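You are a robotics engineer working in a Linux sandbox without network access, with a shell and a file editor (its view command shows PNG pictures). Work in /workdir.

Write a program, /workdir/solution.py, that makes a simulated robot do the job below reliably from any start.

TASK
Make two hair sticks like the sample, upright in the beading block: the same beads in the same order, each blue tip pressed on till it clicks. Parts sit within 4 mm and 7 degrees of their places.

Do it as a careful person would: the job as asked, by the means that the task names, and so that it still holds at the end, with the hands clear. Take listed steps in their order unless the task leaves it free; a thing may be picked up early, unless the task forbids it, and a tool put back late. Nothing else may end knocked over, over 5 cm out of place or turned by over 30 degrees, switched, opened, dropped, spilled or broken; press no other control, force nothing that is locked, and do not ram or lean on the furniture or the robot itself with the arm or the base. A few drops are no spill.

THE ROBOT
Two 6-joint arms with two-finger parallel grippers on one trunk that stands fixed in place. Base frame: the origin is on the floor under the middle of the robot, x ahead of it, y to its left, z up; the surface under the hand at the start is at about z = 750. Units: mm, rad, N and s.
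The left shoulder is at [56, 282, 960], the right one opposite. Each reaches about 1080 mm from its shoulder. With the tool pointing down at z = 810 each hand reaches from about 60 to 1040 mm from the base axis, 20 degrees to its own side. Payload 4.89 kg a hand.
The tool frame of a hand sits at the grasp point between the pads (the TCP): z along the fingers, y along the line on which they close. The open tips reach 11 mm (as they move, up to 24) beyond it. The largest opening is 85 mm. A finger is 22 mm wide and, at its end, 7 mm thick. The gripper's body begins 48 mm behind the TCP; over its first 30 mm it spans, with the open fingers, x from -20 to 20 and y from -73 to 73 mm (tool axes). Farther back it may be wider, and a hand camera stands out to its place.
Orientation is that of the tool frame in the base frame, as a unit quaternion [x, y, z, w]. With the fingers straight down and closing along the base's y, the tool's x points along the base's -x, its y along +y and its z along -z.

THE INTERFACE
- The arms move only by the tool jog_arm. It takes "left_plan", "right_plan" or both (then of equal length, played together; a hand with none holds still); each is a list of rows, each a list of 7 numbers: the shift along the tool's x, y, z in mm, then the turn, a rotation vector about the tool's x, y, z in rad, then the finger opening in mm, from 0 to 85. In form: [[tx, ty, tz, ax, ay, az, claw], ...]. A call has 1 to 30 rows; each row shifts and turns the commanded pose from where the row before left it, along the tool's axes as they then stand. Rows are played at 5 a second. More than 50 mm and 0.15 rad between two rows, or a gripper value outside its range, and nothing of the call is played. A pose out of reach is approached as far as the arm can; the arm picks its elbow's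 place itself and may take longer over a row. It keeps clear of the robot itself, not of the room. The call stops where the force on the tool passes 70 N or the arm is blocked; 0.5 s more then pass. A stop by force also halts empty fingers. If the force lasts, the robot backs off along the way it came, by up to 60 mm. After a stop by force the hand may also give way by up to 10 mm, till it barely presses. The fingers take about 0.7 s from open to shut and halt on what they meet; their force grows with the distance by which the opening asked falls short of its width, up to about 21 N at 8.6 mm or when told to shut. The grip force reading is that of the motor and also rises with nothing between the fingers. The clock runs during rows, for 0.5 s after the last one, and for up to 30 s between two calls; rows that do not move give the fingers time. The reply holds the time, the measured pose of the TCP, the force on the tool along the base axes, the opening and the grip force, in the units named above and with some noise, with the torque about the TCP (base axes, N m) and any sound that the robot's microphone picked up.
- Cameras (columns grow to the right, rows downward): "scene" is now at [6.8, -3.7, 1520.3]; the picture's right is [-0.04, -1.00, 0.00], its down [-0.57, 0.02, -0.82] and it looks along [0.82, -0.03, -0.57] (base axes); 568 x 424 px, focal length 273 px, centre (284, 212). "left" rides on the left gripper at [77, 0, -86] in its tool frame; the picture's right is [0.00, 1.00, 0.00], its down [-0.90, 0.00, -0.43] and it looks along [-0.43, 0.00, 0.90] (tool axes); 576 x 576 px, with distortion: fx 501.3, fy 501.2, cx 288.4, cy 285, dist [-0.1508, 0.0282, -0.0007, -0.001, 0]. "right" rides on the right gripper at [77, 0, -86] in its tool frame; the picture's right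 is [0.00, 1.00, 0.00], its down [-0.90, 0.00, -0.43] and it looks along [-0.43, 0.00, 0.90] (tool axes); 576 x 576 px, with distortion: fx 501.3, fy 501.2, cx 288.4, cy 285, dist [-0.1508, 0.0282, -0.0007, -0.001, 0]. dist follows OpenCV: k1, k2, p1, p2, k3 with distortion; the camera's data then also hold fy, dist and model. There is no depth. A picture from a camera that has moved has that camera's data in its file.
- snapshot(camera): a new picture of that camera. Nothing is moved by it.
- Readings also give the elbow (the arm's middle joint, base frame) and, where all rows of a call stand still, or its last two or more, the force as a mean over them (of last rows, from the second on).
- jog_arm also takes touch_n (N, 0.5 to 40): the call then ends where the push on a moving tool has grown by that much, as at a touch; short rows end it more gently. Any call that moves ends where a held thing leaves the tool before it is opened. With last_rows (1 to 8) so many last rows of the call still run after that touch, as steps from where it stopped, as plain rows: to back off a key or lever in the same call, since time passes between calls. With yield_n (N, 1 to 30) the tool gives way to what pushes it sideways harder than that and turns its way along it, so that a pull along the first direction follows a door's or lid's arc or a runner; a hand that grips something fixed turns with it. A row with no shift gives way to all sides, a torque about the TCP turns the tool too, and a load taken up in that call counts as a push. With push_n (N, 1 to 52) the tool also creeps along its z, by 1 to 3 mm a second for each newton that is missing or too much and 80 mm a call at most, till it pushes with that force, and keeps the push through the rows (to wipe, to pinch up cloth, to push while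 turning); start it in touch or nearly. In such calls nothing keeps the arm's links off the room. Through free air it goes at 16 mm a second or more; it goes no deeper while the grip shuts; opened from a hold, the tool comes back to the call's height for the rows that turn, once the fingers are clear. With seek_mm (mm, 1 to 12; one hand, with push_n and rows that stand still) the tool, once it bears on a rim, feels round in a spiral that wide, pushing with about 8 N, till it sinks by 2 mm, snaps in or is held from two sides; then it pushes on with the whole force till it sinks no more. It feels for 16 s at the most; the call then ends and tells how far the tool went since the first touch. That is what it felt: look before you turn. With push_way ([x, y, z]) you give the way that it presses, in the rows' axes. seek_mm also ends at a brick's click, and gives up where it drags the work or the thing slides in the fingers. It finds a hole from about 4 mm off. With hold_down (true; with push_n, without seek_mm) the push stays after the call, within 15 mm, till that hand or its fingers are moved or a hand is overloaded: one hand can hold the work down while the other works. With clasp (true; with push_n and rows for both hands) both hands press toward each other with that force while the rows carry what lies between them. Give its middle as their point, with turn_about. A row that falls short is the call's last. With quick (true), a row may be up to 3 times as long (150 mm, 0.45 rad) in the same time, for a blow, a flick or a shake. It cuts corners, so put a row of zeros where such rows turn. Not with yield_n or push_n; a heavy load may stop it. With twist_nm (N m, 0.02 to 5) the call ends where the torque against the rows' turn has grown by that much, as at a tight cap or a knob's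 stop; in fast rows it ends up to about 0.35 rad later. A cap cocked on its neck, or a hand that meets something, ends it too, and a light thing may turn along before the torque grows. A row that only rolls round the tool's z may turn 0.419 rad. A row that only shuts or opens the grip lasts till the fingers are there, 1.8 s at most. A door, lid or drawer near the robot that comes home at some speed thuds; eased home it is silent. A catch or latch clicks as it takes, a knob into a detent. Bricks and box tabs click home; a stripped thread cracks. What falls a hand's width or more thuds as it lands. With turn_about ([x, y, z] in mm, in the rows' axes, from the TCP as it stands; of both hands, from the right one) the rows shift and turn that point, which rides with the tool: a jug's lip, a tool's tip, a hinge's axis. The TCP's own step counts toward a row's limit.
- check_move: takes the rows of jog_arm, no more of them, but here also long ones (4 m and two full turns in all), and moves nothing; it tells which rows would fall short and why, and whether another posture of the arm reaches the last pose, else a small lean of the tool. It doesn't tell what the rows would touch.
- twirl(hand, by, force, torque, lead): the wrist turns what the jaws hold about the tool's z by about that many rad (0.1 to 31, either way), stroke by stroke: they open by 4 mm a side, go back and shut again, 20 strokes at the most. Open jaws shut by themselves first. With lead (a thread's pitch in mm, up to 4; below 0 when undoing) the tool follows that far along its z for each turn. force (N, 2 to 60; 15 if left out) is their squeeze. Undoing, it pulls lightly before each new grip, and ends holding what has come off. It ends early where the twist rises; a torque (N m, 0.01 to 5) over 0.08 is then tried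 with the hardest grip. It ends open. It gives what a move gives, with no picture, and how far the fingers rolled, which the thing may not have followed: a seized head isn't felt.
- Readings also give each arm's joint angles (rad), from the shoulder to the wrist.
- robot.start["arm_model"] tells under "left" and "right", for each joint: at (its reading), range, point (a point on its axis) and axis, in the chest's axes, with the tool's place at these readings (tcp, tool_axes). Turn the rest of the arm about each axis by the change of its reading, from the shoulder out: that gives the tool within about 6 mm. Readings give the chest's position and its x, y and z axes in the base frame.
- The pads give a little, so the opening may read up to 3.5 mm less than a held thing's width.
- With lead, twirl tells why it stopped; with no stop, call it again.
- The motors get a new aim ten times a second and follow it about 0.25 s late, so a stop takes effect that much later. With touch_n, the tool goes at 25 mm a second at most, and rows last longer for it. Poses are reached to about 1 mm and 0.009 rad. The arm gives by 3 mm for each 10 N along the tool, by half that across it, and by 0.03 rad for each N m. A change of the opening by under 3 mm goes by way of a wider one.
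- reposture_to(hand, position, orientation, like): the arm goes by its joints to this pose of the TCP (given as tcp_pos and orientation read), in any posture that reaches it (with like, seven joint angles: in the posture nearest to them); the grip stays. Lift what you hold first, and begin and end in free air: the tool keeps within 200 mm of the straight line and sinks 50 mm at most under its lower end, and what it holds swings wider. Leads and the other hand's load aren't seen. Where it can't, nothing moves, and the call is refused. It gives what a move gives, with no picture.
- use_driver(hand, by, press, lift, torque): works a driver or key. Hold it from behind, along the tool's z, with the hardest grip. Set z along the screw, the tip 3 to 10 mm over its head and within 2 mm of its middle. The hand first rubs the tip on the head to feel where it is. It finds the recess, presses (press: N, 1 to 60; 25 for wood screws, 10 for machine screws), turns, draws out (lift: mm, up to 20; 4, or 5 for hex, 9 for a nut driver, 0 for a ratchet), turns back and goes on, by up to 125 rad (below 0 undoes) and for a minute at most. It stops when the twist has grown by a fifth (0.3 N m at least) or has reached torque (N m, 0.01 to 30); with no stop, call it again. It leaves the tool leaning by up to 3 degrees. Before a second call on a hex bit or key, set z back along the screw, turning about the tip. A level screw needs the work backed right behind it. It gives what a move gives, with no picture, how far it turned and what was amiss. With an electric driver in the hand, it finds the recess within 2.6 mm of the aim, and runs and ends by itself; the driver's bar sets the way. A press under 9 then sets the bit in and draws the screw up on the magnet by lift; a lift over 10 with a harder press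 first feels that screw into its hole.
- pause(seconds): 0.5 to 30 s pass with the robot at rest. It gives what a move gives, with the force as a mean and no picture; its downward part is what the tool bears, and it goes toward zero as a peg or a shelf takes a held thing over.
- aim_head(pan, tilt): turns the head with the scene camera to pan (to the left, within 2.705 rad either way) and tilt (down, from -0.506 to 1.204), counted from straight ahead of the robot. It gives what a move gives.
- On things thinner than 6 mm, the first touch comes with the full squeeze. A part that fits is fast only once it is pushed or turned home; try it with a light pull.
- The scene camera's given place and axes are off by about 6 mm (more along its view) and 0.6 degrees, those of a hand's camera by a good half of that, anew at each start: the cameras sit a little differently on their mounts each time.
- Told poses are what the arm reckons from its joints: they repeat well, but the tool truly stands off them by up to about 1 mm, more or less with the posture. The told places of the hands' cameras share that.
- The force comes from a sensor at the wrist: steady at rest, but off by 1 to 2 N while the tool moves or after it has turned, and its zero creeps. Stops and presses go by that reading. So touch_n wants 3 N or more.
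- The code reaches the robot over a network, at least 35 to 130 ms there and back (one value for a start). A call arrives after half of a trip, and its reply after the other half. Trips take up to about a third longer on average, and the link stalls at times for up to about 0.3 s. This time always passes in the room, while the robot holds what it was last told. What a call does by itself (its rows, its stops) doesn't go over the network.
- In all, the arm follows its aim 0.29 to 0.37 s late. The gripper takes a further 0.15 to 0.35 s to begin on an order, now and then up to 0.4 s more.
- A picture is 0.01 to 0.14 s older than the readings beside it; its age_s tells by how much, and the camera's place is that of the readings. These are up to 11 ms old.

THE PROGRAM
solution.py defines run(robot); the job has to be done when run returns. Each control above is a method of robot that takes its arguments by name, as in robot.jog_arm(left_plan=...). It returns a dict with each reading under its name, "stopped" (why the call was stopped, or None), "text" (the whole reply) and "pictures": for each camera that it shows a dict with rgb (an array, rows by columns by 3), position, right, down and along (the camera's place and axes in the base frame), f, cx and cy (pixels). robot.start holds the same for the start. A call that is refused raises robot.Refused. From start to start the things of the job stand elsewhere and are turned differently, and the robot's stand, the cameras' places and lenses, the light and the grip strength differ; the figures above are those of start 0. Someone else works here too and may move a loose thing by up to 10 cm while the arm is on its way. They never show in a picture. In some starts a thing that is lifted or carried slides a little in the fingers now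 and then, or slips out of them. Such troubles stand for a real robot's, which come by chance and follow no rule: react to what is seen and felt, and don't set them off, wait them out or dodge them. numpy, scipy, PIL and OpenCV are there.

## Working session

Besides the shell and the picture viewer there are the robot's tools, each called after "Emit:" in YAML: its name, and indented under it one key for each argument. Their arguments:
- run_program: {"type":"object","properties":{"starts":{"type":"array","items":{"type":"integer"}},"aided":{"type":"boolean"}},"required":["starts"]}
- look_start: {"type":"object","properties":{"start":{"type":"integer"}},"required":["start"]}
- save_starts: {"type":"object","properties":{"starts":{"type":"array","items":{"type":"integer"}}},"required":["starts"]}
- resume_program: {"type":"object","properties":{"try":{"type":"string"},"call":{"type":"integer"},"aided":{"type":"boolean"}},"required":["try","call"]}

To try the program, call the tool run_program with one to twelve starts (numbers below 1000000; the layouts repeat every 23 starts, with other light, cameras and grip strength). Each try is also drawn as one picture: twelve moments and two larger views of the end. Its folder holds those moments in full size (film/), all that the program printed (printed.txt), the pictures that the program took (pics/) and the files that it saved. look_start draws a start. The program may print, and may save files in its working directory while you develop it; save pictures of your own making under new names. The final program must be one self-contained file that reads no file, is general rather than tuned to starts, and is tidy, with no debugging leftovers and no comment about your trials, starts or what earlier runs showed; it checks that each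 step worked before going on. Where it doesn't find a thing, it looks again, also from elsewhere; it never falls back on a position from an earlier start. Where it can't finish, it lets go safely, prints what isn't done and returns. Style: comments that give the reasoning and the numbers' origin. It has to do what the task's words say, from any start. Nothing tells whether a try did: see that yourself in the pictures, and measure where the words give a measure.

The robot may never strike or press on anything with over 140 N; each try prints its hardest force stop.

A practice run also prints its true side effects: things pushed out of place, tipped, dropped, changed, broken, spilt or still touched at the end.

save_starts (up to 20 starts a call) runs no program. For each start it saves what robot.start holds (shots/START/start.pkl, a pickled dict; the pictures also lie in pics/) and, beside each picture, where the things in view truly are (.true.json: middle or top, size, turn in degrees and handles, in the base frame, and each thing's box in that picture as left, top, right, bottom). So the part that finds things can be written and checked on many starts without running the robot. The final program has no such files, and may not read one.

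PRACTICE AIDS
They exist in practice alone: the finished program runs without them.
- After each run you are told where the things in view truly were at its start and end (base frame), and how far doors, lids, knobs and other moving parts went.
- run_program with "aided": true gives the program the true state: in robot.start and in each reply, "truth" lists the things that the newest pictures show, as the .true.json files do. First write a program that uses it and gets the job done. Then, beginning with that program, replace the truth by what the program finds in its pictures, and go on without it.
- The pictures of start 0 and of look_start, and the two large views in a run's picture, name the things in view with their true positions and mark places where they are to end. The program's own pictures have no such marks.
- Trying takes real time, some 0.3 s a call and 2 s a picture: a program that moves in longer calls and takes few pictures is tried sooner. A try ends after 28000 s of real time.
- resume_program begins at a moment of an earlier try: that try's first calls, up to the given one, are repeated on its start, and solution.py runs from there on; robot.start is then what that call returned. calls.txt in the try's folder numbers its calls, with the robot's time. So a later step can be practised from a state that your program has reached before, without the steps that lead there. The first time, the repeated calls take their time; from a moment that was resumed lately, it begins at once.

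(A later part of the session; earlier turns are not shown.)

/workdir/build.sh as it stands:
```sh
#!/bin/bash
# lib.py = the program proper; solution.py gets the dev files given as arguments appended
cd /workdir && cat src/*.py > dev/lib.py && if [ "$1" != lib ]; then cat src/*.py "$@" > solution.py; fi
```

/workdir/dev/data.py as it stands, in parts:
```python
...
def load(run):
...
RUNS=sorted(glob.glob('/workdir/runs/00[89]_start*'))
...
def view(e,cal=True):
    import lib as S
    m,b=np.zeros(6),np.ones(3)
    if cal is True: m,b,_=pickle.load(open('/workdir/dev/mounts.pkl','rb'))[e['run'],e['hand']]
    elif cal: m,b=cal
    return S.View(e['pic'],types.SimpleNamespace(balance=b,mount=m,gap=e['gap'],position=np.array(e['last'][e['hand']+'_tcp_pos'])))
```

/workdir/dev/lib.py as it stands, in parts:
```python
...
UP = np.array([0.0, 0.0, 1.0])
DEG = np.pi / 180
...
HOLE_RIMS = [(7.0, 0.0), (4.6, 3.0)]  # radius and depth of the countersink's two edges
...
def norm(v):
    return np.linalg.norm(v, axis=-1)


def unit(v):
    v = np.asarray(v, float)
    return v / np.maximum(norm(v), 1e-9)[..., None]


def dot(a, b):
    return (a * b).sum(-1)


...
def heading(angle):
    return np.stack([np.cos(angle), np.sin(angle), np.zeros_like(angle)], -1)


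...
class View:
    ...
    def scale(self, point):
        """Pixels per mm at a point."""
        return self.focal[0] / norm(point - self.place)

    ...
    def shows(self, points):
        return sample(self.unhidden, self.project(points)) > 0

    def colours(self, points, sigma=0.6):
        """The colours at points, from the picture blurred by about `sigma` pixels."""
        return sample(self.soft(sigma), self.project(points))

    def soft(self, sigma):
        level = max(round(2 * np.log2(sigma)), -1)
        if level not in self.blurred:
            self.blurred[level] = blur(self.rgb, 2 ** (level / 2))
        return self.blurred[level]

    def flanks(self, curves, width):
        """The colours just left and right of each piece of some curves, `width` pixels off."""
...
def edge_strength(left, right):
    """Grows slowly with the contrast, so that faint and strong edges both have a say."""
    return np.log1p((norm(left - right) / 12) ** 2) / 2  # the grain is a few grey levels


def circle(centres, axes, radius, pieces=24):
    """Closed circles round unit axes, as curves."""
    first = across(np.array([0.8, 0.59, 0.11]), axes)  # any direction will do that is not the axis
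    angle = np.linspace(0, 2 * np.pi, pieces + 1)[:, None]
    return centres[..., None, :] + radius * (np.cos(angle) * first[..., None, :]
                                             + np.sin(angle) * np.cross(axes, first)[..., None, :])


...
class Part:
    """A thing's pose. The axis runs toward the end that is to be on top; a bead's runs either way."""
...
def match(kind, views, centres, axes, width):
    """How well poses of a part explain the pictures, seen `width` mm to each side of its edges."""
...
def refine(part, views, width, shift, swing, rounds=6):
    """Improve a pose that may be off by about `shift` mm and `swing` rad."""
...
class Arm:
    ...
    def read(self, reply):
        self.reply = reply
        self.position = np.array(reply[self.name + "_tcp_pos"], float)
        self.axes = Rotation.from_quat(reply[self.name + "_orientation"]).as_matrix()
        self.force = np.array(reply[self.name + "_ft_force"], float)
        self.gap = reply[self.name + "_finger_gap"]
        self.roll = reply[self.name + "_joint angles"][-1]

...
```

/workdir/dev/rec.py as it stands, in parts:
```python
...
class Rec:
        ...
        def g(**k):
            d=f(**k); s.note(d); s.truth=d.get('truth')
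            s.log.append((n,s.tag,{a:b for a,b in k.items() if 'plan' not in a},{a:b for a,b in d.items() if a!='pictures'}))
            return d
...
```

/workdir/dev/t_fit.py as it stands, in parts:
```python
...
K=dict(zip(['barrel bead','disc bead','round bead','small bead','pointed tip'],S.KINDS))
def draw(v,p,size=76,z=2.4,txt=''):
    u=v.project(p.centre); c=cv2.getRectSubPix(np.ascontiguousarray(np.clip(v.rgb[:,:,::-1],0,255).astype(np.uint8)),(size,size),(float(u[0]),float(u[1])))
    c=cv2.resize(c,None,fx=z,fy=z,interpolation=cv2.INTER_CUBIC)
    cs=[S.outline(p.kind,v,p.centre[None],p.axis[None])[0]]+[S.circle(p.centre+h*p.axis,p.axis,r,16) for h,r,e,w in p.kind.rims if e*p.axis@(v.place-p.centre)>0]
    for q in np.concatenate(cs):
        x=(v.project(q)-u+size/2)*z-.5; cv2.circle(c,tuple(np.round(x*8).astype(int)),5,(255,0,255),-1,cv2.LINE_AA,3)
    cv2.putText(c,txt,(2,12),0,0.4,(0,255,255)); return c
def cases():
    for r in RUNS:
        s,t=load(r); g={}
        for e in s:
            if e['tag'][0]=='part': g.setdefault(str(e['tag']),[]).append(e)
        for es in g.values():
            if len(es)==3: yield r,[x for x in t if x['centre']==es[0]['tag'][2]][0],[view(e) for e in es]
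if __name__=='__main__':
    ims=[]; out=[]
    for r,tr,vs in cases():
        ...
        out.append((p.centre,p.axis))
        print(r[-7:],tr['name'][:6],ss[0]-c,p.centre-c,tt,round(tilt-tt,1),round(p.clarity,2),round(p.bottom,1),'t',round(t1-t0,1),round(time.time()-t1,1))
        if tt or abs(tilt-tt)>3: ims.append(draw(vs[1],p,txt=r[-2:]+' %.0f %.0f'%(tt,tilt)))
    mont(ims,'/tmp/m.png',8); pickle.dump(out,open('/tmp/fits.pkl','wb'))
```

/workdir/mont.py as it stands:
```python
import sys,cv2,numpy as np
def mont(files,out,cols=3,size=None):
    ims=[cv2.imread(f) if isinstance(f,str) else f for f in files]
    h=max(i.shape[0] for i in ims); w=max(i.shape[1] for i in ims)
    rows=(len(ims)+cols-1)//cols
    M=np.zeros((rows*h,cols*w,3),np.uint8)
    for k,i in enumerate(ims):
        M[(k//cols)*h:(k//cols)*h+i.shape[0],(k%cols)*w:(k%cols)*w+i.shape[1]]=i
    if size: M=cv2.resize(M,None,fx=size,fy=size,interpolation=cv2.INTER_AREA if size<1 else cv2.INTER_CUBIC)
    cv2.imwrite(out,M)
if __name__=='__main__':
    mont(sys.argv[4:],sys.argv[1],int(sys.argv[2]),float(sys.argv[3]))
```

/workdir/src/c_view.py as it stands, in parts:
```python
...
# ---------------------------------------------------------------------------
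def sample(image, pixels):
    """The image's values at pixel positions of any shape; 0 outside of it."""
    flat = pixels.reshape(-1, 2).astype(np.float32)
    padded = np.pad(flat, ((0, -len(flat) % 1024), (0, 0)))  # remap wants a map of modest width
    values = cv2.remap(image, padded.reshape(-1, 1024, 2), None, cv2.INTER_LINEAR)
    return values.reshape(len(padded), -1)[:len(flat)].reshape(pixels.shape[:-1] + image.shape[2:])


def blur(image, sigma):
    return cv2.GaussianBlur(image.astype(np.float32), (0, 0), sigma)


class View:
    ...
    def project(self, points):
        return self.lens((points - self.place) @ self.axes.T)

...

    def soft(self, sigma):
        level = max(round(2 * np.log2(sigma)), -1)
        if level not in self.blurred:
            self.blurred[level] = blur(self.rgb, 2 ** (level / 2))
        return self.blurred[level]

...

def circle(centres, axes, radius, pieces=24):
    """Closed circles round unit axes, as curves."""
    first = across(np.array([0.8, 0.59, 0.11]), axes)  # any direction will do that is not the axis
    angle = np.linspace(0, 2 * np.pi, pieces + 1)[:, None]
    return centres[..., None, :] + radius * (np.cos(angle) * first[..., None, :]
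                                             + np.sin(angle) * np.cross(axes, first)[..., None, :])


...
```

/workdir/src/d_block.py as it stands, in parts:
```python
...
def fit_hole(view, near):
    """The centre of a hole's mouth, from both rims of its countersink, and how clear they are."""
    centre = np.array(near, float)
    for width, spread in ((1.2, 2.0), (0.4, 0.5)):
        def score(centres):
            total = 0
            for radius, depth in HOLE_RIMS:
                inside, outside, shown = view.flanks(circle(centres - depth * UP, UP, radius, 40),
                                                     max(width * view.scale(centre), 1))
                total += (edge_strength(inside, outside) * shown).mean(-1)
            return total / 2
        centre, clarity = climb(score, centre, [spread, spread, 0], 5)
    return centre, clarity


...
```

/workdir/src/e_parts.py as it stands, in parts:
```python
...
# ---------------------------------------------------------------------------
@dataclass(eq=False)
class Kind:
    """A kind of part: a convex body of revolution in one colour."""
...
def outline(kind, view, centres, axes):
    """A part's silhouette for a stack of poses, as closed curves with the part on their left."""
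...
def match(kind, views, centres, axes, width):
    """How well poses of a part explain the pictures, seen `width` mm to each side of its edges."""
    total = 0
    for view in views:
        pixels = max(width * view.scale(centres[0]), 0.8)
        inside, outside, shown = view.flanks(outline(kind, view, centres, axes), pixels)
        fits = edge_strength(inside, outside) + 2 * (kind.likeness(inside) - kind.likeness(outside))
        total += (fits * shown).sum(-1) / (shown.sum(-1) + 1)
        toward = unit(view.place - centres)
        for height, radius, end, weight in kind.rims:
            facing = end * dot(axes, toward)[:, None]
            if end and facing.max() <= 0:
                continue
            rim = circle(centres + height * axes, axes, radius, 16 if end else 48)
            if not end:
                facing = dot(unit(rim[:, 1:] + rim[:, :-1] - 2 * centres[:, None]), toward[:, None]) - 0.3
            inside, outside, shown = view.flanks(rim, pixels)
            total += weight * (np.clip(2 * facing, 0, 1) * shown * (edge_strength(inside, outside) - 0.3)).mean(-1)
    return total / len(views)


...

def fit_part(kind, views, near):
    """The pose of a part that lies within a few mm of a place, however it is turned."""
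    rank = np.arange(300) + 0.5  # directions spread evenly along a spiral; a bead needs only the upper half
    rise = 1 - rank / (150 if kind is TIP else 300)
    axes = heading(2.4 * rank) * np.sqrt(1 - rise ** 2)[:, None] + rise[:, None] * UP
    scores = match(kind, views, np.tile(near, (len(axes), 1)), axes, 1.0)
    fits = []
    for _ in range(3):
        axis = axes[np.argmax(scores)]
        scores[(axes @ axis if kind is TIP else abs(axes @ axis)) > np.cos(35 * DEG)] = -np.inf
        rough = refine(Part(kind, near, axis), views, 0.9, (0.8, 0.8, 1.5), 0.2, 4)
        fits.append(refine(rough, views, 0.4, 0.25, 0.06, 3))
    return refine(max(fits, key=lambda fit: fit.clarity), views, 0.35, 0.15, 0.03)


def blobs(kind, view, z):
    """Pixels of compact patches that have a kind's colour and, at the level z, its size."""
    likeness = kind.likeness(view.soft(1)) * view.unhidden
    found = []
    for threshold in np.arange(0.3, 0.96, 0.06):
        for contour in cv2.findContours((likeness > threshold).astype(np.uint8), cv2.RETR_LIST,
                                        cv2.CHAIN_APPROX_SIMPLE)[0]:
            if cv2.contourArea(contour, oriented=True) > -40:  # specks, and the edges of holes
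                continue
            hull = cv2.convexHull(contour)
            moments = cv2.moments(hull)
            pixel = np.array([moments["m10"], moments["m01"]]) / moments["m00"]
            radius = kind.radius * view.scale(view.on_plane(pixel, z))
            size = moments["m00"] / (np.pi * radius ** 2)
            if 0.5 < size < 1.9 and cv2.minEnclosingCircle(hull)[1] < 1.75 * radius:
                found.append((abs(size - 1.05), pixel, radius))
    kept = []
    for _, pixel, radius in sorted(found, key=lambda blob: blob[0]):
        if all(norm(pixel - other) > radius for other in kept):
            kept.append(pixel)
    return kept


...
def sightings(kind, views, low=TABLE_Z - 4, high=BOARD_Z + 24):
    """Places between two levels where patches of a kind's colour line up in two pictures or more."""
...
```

```bash
cd /workdir && python3 - <<'EOF'
p='src/e_parts.py'; s=open(p).read()
a=s.index('@dataclass(eq=False)\nclass Kind'); b=s.index('@dataclass(eq=False)\nclass Part')
s=s[:a]+'''RED, GREEN, BLUE, YELLOW, WHITE = np.array(
    [(190, 32, 45), (35, 150, 62), (38, 42, 160), (205, 195, 40), (220, 220, 220)], np.float32)


def likeness(colour, rgb):
    """From 0 to 1: how much pixels look like a colour, in light or in shade."""
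    grey = rgb.mean(-1, keepdims=True)
    tint, wanted = (rgb - grey) / (grey + 6), colour / colour.mean() - 1
    if norm(wanted) < 0.1:  # white differs from grey by its brightness alone
        return np.clip(1.6 - 5 * norm(tint), 0, 1) * grey[..., 0] / 255
    amount = tint @ wanted / norm(wanted)
    astray = np.sqrt(np.maximum(dot(tint, tint) - amount ** 2, 0))
    return np.clip(1.3 * (amount - 1.5 * astray) / norm(wanted), 0, 1)


@dataclass(eq=False)
class Kind:
    """A kind of part: a body of revolution in one colour."""
    name: str
    colour: np.ndarray
    profile: np.ndarray  # (height above the centre, radius)
    bored_ends: tuple = ()  # 1 is the upper end, -1 the lower
    dots: np.ndarray = None  # the colour of the dots round its waist

    @property
    def radius(self):
        return self.profile[:, 1].max()

    @property
    def length(self):
        return np.ptp(self.profile[:, 0])

    def extent(self, axes, directions):
        """How far the body reaches from its centre in some directions."""
        along = dot(directions, axes)
        sideways = np.sqrt(np.maximum(dot(directions, directions) - along ** 2, 0))
        return (np.stack([along, sideways], -1) @ self.profile.T).max(-1)


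def bead(name, colour, dots, width, length):
    """Every bead is a barrel whose flat faces are three quarters as wide as its waist."""
    level = np.linspace(-1, 1, 9)
    return Kind(name, colour, np.c_[level * length / 2, (1 - level ** 2 / 4) * width / 2], (1, -1), dots)


BEADS = [bead("red bead", RED, YELLOW, 20, 14), bead("white bead", WHITE, BLUE, 24, 10),
         bead("green bead", GREEN, WHITE, 18, 15), bead("yellow bead", YELLOW, RED, 15, 12)]
TIP = Kind("blue tip", BLUE, np.array([(-9.5, 5.7), (-6.5, 6.6), (-2.9, 7.0), (1.0, 6.6), (3.8, 5.7),
                                       (6.7, 4.1), (9.5, 1.3)]), (-1,))
KINDS = BEADS + [TIP]
BORE_RIMS = [(4.1, 0.0, 0.25), (2.85, 1.2, 0.5)]  # the countersink's edges: radius, depth, weight in a fit


'''+s[b:]
a=s.index('        fits = edge_strength(inside, outside) + 2'); b=s.index('    return total / len(views)')
s=s[:a]+'''        fits = edge_strength(inside, outside) + 2 * (likeness(kind.colour, inside) - likeness(kind.colour, outside))
        total += (fits * shown).sum(-1) / (shown.sum(-1) + 1)
        toward = unit(view.place - centres)
        end = np.sign(dot(axes, toward))
        open_to_view = np.isin(end, kind.bored_ends) * np.clip(2 * abs(dot(axes, toward)) - 0.6, 0, 1)
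        for radius, depth, weight in BORE_RIMS:
            rim = circle(centres + (end * (kind.length / 2 - depth))[:, None] * axes, axes, radius, 16)
            inside, outside, shown = view.flanks(rim, pixels)
            total += weight * open_to_view * (shown * (edge_strength(inside, outside) - 0.7)).mean(-1)
        if kind.dots is not None:
            waist = circle(centres, axes, kind.radius, 48)
            facing = np.clip(2 * dot(unit(waist[:, 1:] - centres[:, None]), toward[:, None]) - 0.6, 0, 1)
            above, below, shown = view.flanks(waist, 0.8 * view.scale(centres[0]))  # the dots are 3 mm wide
            on_dot = np.minimum(likeness(kind.dots, above), likeness(kind.dots, below))
            total += 8 * (facing * shown * on_dot).mean(-1)
'''+s[b:]
s=s.replace("    likeness = kind.likeness(view.soft(1)) * view.unhidden","    alike = likeness(kind.colour, view.soft(1)) * view.unhidden").replace("(likeness > threshold)","(alike > threshold)")
s=s.replace('''    fits = []
    for _ in range(3):
        axis = axes[np.argmax(scores)]
''','''    fits = []
    for _ in range(4):
        axis = axes[np.argmax(scores)] if fits else UP
''')
open(p,'w').write(s)
p='dev/t_fit.py'; s=open(p).read()
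s=s.replace("[S.circle(p.centre+h*p.axis,p.axis,r,16) for h,r,e,w in p.kind.rims if","[S.circle(p.centre+e*(p.kind.length/2-d)*p.axis,p.axis,r,16) for r,d,w in S.BORE_RIMS for e in p.kind.bored_ends if")
s=s.replace("        print(r[-7:],tr['name'][:6]","        E.append([*(p.centre-c),abs(tilt-tt),p.clarity,time.time()-t1])\n        if abs(tilt-tt)>3 or S.norm(p.centre-c)>1.8: print(r[-7:],tr['name'][:6]").replace("ims=[]; out=[]","ims=[]; out=[]; E=[]").replace("    mont(ims","    print(np.mean(E,0),np.std(E,0),np.min(E,0)); mont(ims")
open(p,'w').write(s)
EOF
./build.sh lib; python3 dev/t_fit.py
```

```text
_start1 round  [ 0.22 -0.57  1.69] [-0.09 -0.31  0.82] 0 3.1 2.33 758.0 t 0.1 0.9
_start1 pointe [-1.5  -0.64  0.45] [-0.94  0.43  0.48] 98 -3.7 2.07 750.7 t 0.1 0.6
start10 pointe [ 0.58 -0.34 -0.02] [0.16 0.   1.25] 0 4.3 1.75 758.4 t 0.1 0.6
start10 pointe [ 0.42 -0.35 -0.62] [ 0.33 -0.24  0.4 ] 0 8.3 1.61 757.2 t 0.1 0.6
_start7 pointe [0.87 0.3  1.36] [ 0.02 -0.56 -0.2 ] 90 -6.2 1.81 749.5 t 0.1 0.8
_start7 barrel [ 0.6  -0.33  0.33] [ 0.33  0.02 -0.24] 0 3.4 2.28 757.3 t 0.1 0.7
_start7 round  [ 0.59 -0.21  1.5 ] [0.35 0.16 0.65] 0 3.4 2.0 757.8 t 0.1 0.7
start12 pointe [-0.43  0.55  0.73] [ 0.42 -0.14  0.13] 90 -3.2 2.1 750.0 t 0.1 0.6
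start12 barrel [0.18 0.11 0.81] [-0.09  0.46  0.05] 0 3.4 1.98 757.6 t 0.1 0.8
start12 round  [0.32 0.08 1.85] [-0.06  0.37  0.75] 0 3.6 1.64 757.8 t 0.1 0.8
start13 round  [-0.08 -0.78  2.53] [-0.41 -0.43  1.51] 0 3.8 2.19 758.6 t 0.1 0.8
start13 round  [ 0.61 -0.18  1.84] [0.61 0.08 0.68] 0 4.2 2.3 757.7 t 0.1 1.1
start14 disc b [ 0.26 -3.56  8.75] [-0.78 -0.26  2.51] 25 0.0 3.28 752.2 t 0.1 0.8
start14 round  [-0.75 -1.41  2.09] [-0.99 -0.93  0.98] 0 4.0 2.0 758.0 t 0.1 0.8
start18 small  [0.67 0.6  0.16] [0.24 0.66 0.69] 84 -62.6 2.19 750.0 t 0.1 0.7
start18 round  [ 0.43 -0.05  2.12] [0.26 0.28 1.55] 0 3.4 2.17 758.7 t 0.1 0.7
start19 pointe [ 0.48 -0.93  0.03] [ 0.28 -0.7   1.3 ] 0 3.0 1.83 758.5 t 0.1 0.5
start21 round  [-0.21 -0.06  1.97] [0.05 0.03 0.53] 0 3.1 1.82 757.7 t 0.1 0.8
start21 small  [-0.28  0.44  0.84] [-0.09  0.23  0.31] 0 3.0 2.6 758.0 t 0.1 0.8
_start9 barrel [1.49 0.47 1.52] [1.12 0.92 0.72] 0 3.8 2.23 758.2 t 0.1 0.9
_start9 pointe [ 2.63  0.68 -0.73] [1.16 0.75 0.45] 90 -4.0 1.97 750.3 t 0.1 0.6
[ 0.01 -0.12  0.51  2.98  2.57  0.77] [0.51 0.44 0.59 7.54 0.59 0.15] [-1.09 -1.05 -0.73  0.02  1.61  0.43]
```

View /tmp/m.png

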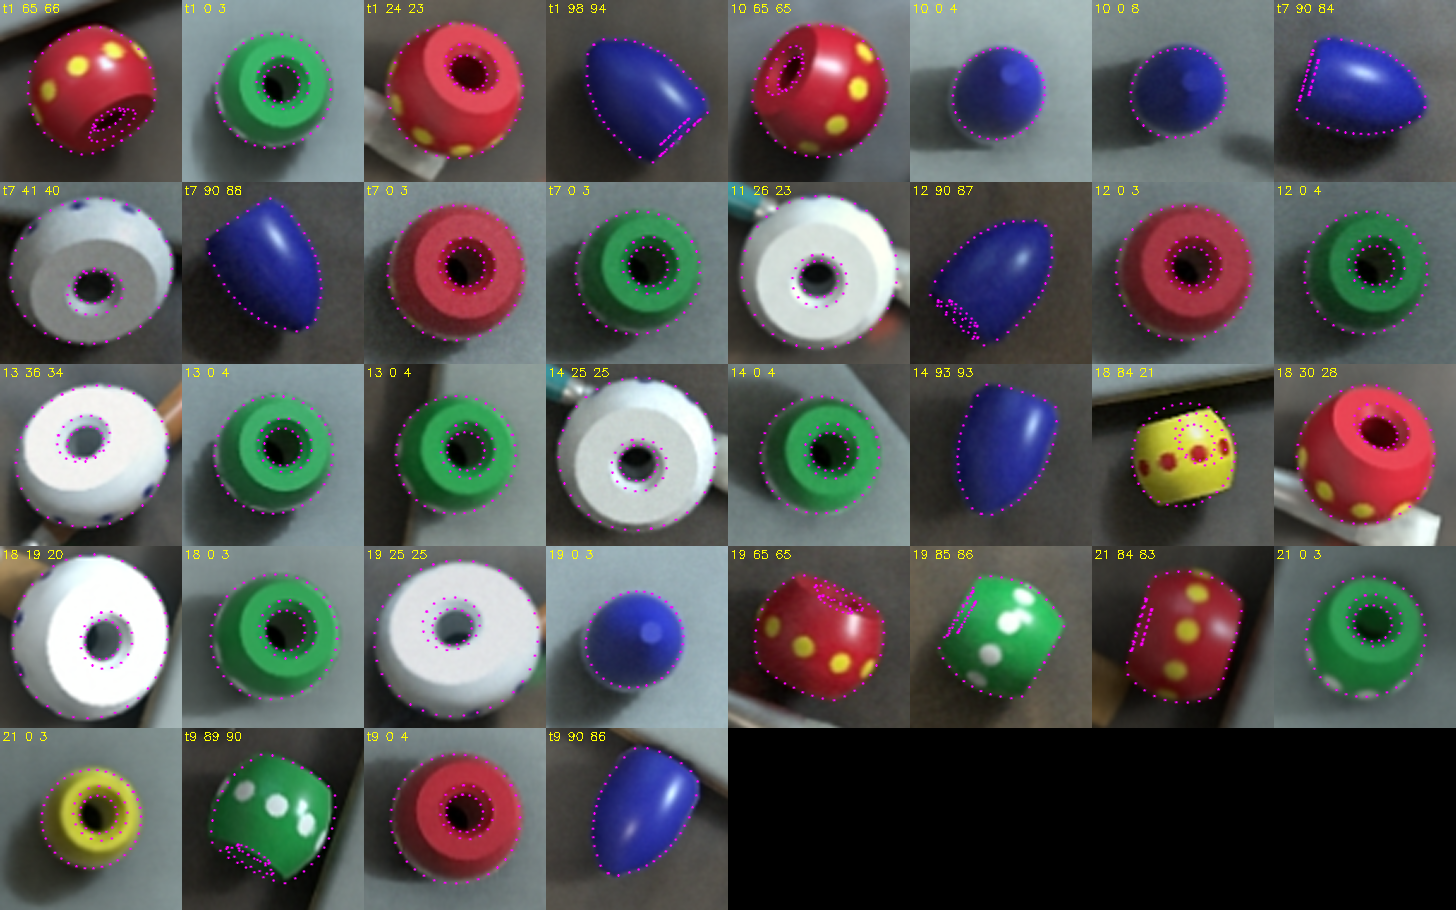

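```bash
cd /workdir/dev && python3 - <<'EOF'
from t_fit import *
for r,tr,vs in cases():
    if r.endswith('18') and tr['name']=='small bead':
        k=K[tr['name']]; c=np.array(tr['centre'])+[.2,.6,.3]
        az=np.arange(0,360,10)*S.DEG; A=S.heading(az)
        for w in (1,.4): print(S.match(k,vs,np.tile(c,(36,1)),A,w)[:18], S.match(k,vs,c[None],S.UP[None],w))
        a=A[np.argmax(S.match(k,vs,np.tile(c,(36,1)),A,1))]
        p=S.refine(S.Part(k,c,a),vs,.4,.4,.1); print(p.centre,p.axis,p.clarity)
        col=vs[0].colours(S.circle(p.centre,p.axis,7.5,48)); print(col[np.argsort(col[:,1]/col[:,0])[:4]], S.likeness(S.RED,col))
        u,l,_=vs[0].flanks(S.circle(p.centre,p.axis,7.5,48),.8*vs[0].scale(c)); print(S.likeness(S.RED,u))
EOF
```

```text
[3.54 3.47 3.29 3.12 2.99 2.9  2.91 3.02 3.14 3.24 3.25 3.14 3.   2.91 2.94 3.08 3.24 3.42] [3.79]
[2.44 2.36 2.15 1.95 1.83 1.76 1.75 1.86 2.01 2.14 2.15 2.01 1.88 1.77 1.76 1.86 2.01 2.24] [2.23]
[654.26 -86.36 757.52] [-0.98 -0.09 -0.15] 2.6212730803229927
[[181.25  43.9   38.78]
 [178.13  44.69  38.04]
 [127.16  42.08  25.3 ]
 [144.46  55.83  28.54]] [0.   0.   0.   0.   0.   0.25 0.   0.   0.   0.   0.05 0.   0.   0.   0.   0.29 0.15 0.   0.   0.   0.   0.12 0.16 0.18 0.17 0.09 0.   0.   0.
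 0.4  0.95 0.03 0.   0.   0.27 0.92 0.   0.   0.   0.5  0.65 0.   0.   0.   0.   0.   0.   0.   0.  ]
[0.   0.   0.   0.02 0.47 0.24 0.   0.   0.   0.57 0.43 0.   0.   0.   0.25 0.62 0.08 0.   0.   0.   0.   0.   0.   0.   0.   0.   0.   0.   0.
 0.   0.   0.   0.   0.   0.   0.   0.   0.   0.   0.   0.   0.   0.   0.   0.   0.   0.   0.  ]
```

```bash
cd /workdir && python3 - <<'EOF'
p='src/e_parts.py'; s=open(p).read()
a=s.index('RED, GREEN'); b=s.index('@dataclass(eq=False)\nclass Kind')
col=s[a:b]; s=s[:a]+s[b:]
a=s.index('        inside, outside, shown = view.flanks(outline'); b=s.index('    return total / len(views)')
s=s[:a]+'''        edge = Edge(view, outline(kind, view, centres, axes), pixels)
        total += edge.mean(edge.strength + 2 * edge.step(kind.colour))
        toward = unit(view.place - centres)
        end = np.sign(dot(axes, toward))
        open_to_view = np.isin(end, kind.bored_ends) * np.clip(2 * abs(dot(axes, toward)) - 0.6, 0, 1)
        for radius, depth, weight in BORE_RIMS:
            rim = circle(centres + (end * (kind.length / 2 - depth))[:, None] * axes, axes, radius, 16)
            edge = Edge(view, rim, pixels)
            total += weight * open_to_view * edge.mean(edge.strength - 0.7)  # a missing bore counts against
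        if kind.dots is not None:
            waist = circle(centres, axes, kind.radius, 48)
            facing = np.clip(2 * dot(unit(waist - centres[:, None]), toward[:, None]) - 0.7, 0, 1)
            on_dot = sample(view.soft(0.7 * view.scale(centres[0]), kind.dots), view.project(waist))
            total += 12 * (facing * on_dot).mean(-1)
'''+s[b:]
s=s.replace("alike = likeness(kind.colour, view.soft(1)) * view.unhidden","alike = view.soft(0.7, kind.colour) * view.unhidden")
open(p,'w').write(s)
p='src/c_view.py'; s=open(p).read()
s=s.replace('def sample(image',col+'def sample(image')
a=s.index('    def soft('); b=s.index('def circle(')
s=s[:a]+'''    def soft(self, sigma, colour=None):
        """The picture, or its likeness to a colour, blurred by about `sigma` pixels."""
        level = max(round(2 * np.log2(sigma)), -1)
        key = level, None if colour is None else tuple(colour)
        if key not in self.blurred:
            sharp = self.rgb if colour is None else likeness(colour, self.soft(0.7))
            self.blurred[key] = blur(sharp, 2 ** (level / 2))
        return self.blurred[key]


class Edge:
    """What a picture shows on both sides of some curves, `width` pixels off, piece by piece."""

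    def __init__(self, view, curves, width):
        pixels = view.project(curves)
        middle = (pixels[..., 1:, :] + pixels[..., :-1, :]) / 2
        aside = unit(np.diff(pixels, axis=-2))[..., ::-1] * (width, -width)
        self.view, self.sigma = view, 0.6 * width
        self.left, self.right = middle + aside, middle - aside
        self.shown = sample(view.unhidden, middle)

    def step(self, colour=None):
        """Left less right: in colour, or in likeness to a colour."""
        image = self.view.soft(self.sigma, colour)
        return sample(image, self.left) - sample(image, self.right)

    @property
    def strength(self):
        """Grows slowly with the contrast, so that faint and strong edges both have a say."""
        return np.log1p((norm(self.step()) / 12) ** 2) / 2  # the grain is a few grey levels

    def mean(self, values):
        """The mean along each curve, over the pieces that the fingers do not hide."""
        return (values * self.shown).sum(-1) / (self.shown.sum(-1) + 1)


'''+s[b:]
open(p,'w').write(s)
p='src/d_block.py'; s=open(p).read()
a=s.index('            total = 0\n'); b=s.index('        centre, clarity = climb')
s=s[:a]+'''            rims = np.stack([circle(centres - depth * UP, UP, radius, 40) for radius, depth in HOLE_RIMS])
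            edge = Edge(view, rims, max(width * view.scale(centre), 1))
            return edge.mean(edge.strength).mean(0)
'''+s[b:]
open(p,'w').write(s)
EOF
./build.sh lib; python3 dev/t_fit.py
```

```text
_start1 round  [ 0.23 -0.6   1.72] [-0.09 -0.3   0.8 ] 0 3.3 2.27 757.9 t 0.1 0.6
_start1 pointe [-1.51 -0.64  0.43] [-0.92  0.47  0.5 ] 98 -3.1 1.96 750.8 t 0.1 0.4
start10 pointe [ 0.57 -0.33 -0.01] [ 0.19 -0.01  1.33] 0 3.8 1.72 758.5 t 0.1 0.4
start10 pointe [ 0.44 -0.34 -0.61] [ 0.35 -0.26  0.47] 0 8.7 1.59 757.2 t 0.1 0.4
_start7 pointe [0.86 0.29 1.45] [ 0.02 -0.58 -0.18] 90 -6.2 1.74 749.5 t 0.1 0.4
_start7 barrel [ 0.6  -0.34  0.31] [ 0.35  0.01 -0.29] 0 3.5 2.22 757.3 t 0.1 0.8
_start7 round  [ 0.59 -0.21  1.46] [0.34 0.15 0.62] 0 3.4 1.95 757.7 t 0.1 0.8
start12 pointe [-0.45  0.55  0.79] [ 0.42 -0.1   0.05] 90 -3.6 1.94 749.9 t 0.1 0.5
start12 barrel [0.18 0.11 0.8 ] [-0.06  0.47  0.02] 0 3.5 1.94 757.6 t 0.1 0.7
start12 round  [0.33 0.07 1.86] [-0.06  0.37  0.75] 0 3.6 1.6 757.8 t 0.1 0.7
start13 round  [-0.08 -0.78  2.49] [-0.41 -0.44  1.49] 0 3.8 2.13 758.6 t 0.1 0.7
start13 round  [ 0.62 -0.19  1.81] [0.58 0.08 0.74] 0 4.2 2.24 757.8 t 0.1 0.7
start14 disc b [ 0.24 -3.6   8.59] [-0.7  -0.38  1.92] 25 2.2 3.28 751.4 t 0.1 0.7
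start14 round  [-0.73 -1.42  2.07] [-1.02 -0.93  0.97] 0 4.3 1.95 758.0 t 0.1 0.7
start14 pointe [ 1.03 -0.65 -0.8 ] [-1.19 -0.41  0.77] 93 14.0 1.6 751.2 t 0.1 0.5
start18 round  [ 0.42 -0.06  2.05] [0.26 0.26 1.53] 0 3.2 2.12 758.7 t 0.1 0.7
start21 pointe [ 0.05 -0.72  0.28] [-0.06 -0.46  1.83] 0 2.5 1.69 759.1 t 0.1 0.5
start21 small  [-0.28  0.43  0.88] [-0.14  0.28  0.27] 0 4.2 2.5 757.9 t 0.1 0.7
[ 0.   -0.12  0.49  2.17  2.56  0.62] [0.52 0.44 0.59 2.12 0.59 0.09] [-1.19 -1.04 -0.81  0.11  1.59  0.39]
```

```bash
cd /workdir && python3 - <<'EOF'
p='src/e_parts.py'; s=open(p).read()
a=s.index('def fit_part('); b=s.index('def blobs(')
s=s[:a]+'''def fit_part(kind, views, near):
    """The pose of a part that lies within a few mm of a place, however it is turned."""
    rank = np.arange(300) + 0.5  # directions spread evenly along a spiral; a bead needs only the upper half
    rise = 1 - rank / (150 if kind is TIP else 300)
    axes = heading(2.4 * rank) * np.sqrt(1 - rise ** 2)[:, None] + rise[:, None] * UP
    scores = match(kind, views, np.tile(near, (len(axes), 1)), axes, 1.0)
    starts = [UP, axes[np.argmax(scores - 100 * (abs(rise) > 0.08))]]  # standing and lying are likeliest
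    for _ in range(3):
        closeness = axes @ np.transpose(starts)
        tried = (closeness if kind is TIP else abs(closeness)).max(1) > np.cos(30 * DEG)
        starts.append(axes[np.argmax(scores - 100 * tried)])
    fits = [refine(refine(Part(kind, near, axis), views, 0.9, (0.8, 0.8, 1.8), 0.1, 4), views, 0.4, 0.25, 0.08, 4)
            for axis in starts]
    return refine(max(fits, key=lambda fit: fit.clarity), views, 0.35, 0.15, 0.03)


'''+s[b:]
open(p,'w').write(s)
EOF
./build.sh lib; cat > dev/t_survey.py <<'EOF'
from t_fit import *
def stations(r):
    s,t=load(r); g={}
    for e in s:
        if e['tag'] in('near','far','back'): g.setdefault((e['tag'],e['hand']),[]).append(e)
    return {k:[view(e) for e in es] for k,es in g.items() if len(es)==3},t
if __name__=='__main__':
  ims=[]
  for r in RUNS:
    st,t=stations(r); line=''
    for name,k in K.items():
        T=[np.array(x['centre']) for x in t if x['name']==name]; hits=[[] for _ in T]; false=[]
        for key,vs in st.items():
            for p in S.sightings(k,vs):
                ws=[v for v in vs if v.shows(p)]
                f=S.fit_part(k,ws,p)
                d=[S.norm(f.centre-c) for c in T]
                if min(d)<12: hits[np.argmin(d)].append('%.1f/%.0f'%(f.clarity,min(d)))
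                else: false.append(round(f.clarity,1)); ims.append(draw(ws[0],f,50,2,txt=r[-2:]+name[:4]+' %.1f'%f.clarity))
        print(r[-2:],name[:6],[' '.join(h) for h in hits],'false',sorted(false)[::-1][:5],len(false),flush=True)
  mont(ims[:160],'/tmp/m.png',16)
EOF
(python3 dev/t_fit.py | grep -E "pointe|^\[" > /tmp/o1 &) ; cd dev; time python3 t_survey.py; cat /tmp/o1
```

```text
t1 barrel ['2.4/4 2.6/1', '2.4/6 2.3/2'] false [2.6, 2.4, 0.8] 3
t1 disc b ['3.4/2 3.3/3', '2.8/7 3.2/12'] false [4.0, 3.2, 2.4, 1.8, 1.2] 11
t1 round  ['2.3/2 2.4/2', '2.7/1'] false [] 0
t1 small  ['3.1/3 3.1/1', '2.8/1 3.0/2'] false [2.6, 0.9] 2
t1 pointe ['2.2/6 2.1/2 2.3/3 2.5/2', '2.3/5 2.1/1'] false [2.2, 2.2, 2.1, 2.1] 4
10 barrel ['2.6/5 2.7/3', '2.5/2'] false [0.8] 1
10 disc b ['3.4/5 3.6/3', '3.2/11 3.4/2'] false [3.8, 3.2, 2.1, 1.6, 1.5] 11
10 round  ['2.2/6 2.4/2', '2.4/5 2.4/1'] false [] 0
10 small  ['3.0/5 3.4/2', '3.3/2'] false [] 0
10 pointe ['2.0/3', '2.1/5 2.1/2'] false [2.1, 2.1] 2
t7 barrel ['2.3/4 2.5/4', '2.5/3'] false [0.8, 0.7, 0.5] 3
t7 disc b ['3.5/3 2.6/5', '3.0/4 3.2/4'] false [1.7, 1.6, 1.6, 1.5, 1.4] 15
t7 round  ['2.3/2 2.2/3', '2.0/2'] false [] 0
t7 small  ['3.1/4', '2.8/3 3.1/1'] false [2.9, 0.9] 2
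t7 pointe ['2.0/2 2.2/2', '1.9/4 1.9/8'] false [2.0, 1.9, 1.9, 1.7] 4
11 barrel ['2.6/2 3.0/3', '2.0/2 2.5/4 2.2/4'] false [2.7, 2.5, 1.4, 0.9, 0.8] 5
11 disc b ['3.8/1 3.7/3', '3.6/2'] false [3.6, 3.6, 2.4, 2.3, 1.8] 12
11 round  ['2.5/1 2.7/2', '2.7/2 2.6/2'] false [] 0
11 small  ['2.9/1 3.3/3 3.3/1', '3.1/1 3.2/1 2.9/1'] false [2.6, 1.7, 1.6, 1.0, 1.0] 5
11 pointe ['2.2/2 2.3/1 2.1/5', '2.2/1 2.5/1'] false [2.6, 2.1, 2.1, 2.1, 1.9] 5
12 barrel ['2.1/3 2.3/4', '2.5/3 2.8/3 2.7/4'] false [2.0, 1.2, 0.9, 0.8, 0.7] 6
12 disc b ['2.8/1 3.0/2', '3.4/3 3.4/2'] false [4.2, 3.9, 3.2, 2.6, 1.8] 15
12 round  ['2.2/2 2.6/2 2.5/2', '1.9/1 2.3/2 2.3/3'] false [4.0] 1
12 small  ['2.8/1 2.9/1 3.3/2', '3.4/3 3.2/2'] false [0.8] 1
12 pointe ['1.9/0 2.2/6', '2.4/2 2.3/2'] false [2.3, 2.3, 2.2, 2.2, 2.1] 5
13 barrel ['2.7/4 3.0/3', '2.8/3 2.9/3 2.4/1'] false [2.6, 2.5, 1.2, 0.9, 0.9] 5
13 disc b ['3.2/2 3.3/1 3.2/1', '3.5/2 4.0/2'] false [3.8, 3.4, 2.1, 1.9, 1.7] 18
13 round  ['2.5/3 2.7/1', '2.7/2 2.5/2 2.4/3'] false [] 0
13 small  ['3.3/1 3.2/1 2.9/2', '3.2/3 3.4/3'] false [2.6, 1.0, 0.8] 3
13 pointe ['2.3/1 2.1/1 2.2/1', '2.3/5 2.1/2 2.1/2'] false [2.1, 2.1, 2.1, 2.1] 4
14 barrel ['2.6/4 2.8/5 2.3/3', '2.7/6 2.6/1'] false [2.6, 1.2, 1.1, 1.0, 0.9] 6
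14 disc b ['3.9/2 3.5/2', '3.6/2 3.5/3'] false [3.6, 3.2, 1.7, 1.7, 1.5] 17
14 round  ['2.4/3 2.2/1', '2.5/3 2.4/2'] false [] 0
14 small  ['3.0/1 2.6/5 3.0/2', '3.1/2 3.1/5 3.2/1'] false [2.5, 1.0, 0.9, 0.9] 4
14 pointe ['1.7/5 1.8/2', '2.3/2 2.3/6 2.1/1'] false [2.0, 1.9, 1.9, 1.8, 1.7] 5
18 barrel ['2.4/3 2.9/2', '2.8/3 3.0/4 3.0/2'] false [1.3, 1.0, 0.9, 0.9, 0.9] 5
18 disc b ['4.2/2 4.1/2', '3.4/2 3.6/2'] false [3.9, 3.1, 2.5, 2.4, 1.8] 18
18 round  ['2.6/3 2.8/1', '2.9/3 2.8/2'] false [] 0
18 small  ['3.3/3 3.5/2 3.4/2', '3.2/5 2.8/4'] false [1.0, 1.0] 2
18 pointe ['2.3/2 2.4/2 2.1/2', '2.3/2 2.6/3 2.4/2'] false [2.5, 2.4, 2.3, 2.2, 2.2] 8
19 barrel ['2.0/6 2.2/2', '2.9/6 2.9/5'] false [1.4, 1.1, 1.0, 0.9, 0.9] 6
19 disc b ['3.6/3 3.8/0', '2.9/3 2.9/0 3.0/3'] false [3.4, 3.0, 2.3, 1.7, 1.6] 18
19 round  ['2.5/7 3.0/10 2.4/4', '2.6/4 2.5/1'] false [] 0
19 small  ['3.3/6 3.5/3', '3.1/3 3.1/1'] false [1.7, 1.1, 1.1, 1.0, 0.9] 5
19 pointe ['2.0/6 2.2/3 2.0/8', '2.2/3 2.3/4 2.0/2'] false [1.9, 1.8, 1.8, 1.8, 1.8] 5
21 barrel ['1.7/2 1.7/2', '2.5/3 2.5/1'] false [1.1, 0.8, 0.7, 0.5] 4
21 disc b ['2.4/1 2.8/2 2.5/1', '3.8/3 3.8/2'] false [3.9, 2.5, 1.7, 1.5, 1.5] 10
21 round  ['1.8/2 2.0/2 1.5/1', '2.0/5 2.1/3 2.3/2'] false [] 0
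21 small  ['2.5/1 2.9/2 2.9/1', '2.7/1 2.9/1 3.1/3'] false [1.4, 0.9, 0.6] 3
21 pointe ['1.8/2 1.9/1', '1.9/0'] false [2.1, 2.1, 2.1, 2.1, 2.1] 7
t9 barrel ['2.6/4 2.6/2', '2.7/7 2.5/6'] false [2.6, 1.3, 1.1, 0.9, 0.9] 5
t9 disc b ['3.4/2 3.6/2', '3.1/5 3.6/9 3.5/2'] false [2.9, 2.4, 2.2, 1.8, 1.6] 13
t9 round  ['2.4/2 2.3/3', '2.4/5 2.5/1'] false [] 0
t9 small  ['3.2/3 3.0/8 3.2/2', '3.3/5 3.6/1'] false [1.0] 1
t9 pointe ['2.1/8 2.5/3', '2.3/5 2.1/1'] false [2.1, 2.1, 2.0, 2.0, 2.0] 5
_start1 pointe [-1.51 -0.64  0.43] [-0.93  0.47  0.48] 98 -3.4 1.96 750.7 t 0.1 0.6
start10 pointe [ 0.57 -0.33 -0.01] [ 0.25 -0.04  1.25] 0 3.1 1.72 758.5 t 0.1 0.5
start10 pointe [ 0.44 -0.34 -0.61] [ 0.33 -0.24  0.43] 0 8.5 1.59 757.2 t 0.1 0.6
_start7 pointe [0.86 0.29 1.45] [ 0.01 -0.58 -0.18] 90 -6.2 1.74 749.5 t 0.1 0.5
start12 pointe [-0.45  0.55  0.79] [ 0.42 -0.1   0.04] 90 -3.3 1.94 749.9 t 0.1 0.5
start21 pointe [ 0.05 -0.72  0.28] [-0.06 -0.47  1.87] 0 2.5 1.7 759.1 t 0.1 0.7
[ 0.   -0.12  0.48  1.94  2.57  0.74] [0.52 0.44 0.58 1.51 0.59 0.11] [-1.13 -1.06 -0.82  0.06  1.59  0.5 ]
real	6m32.328s
user	6m31.222s
sys	0m2.070s
```

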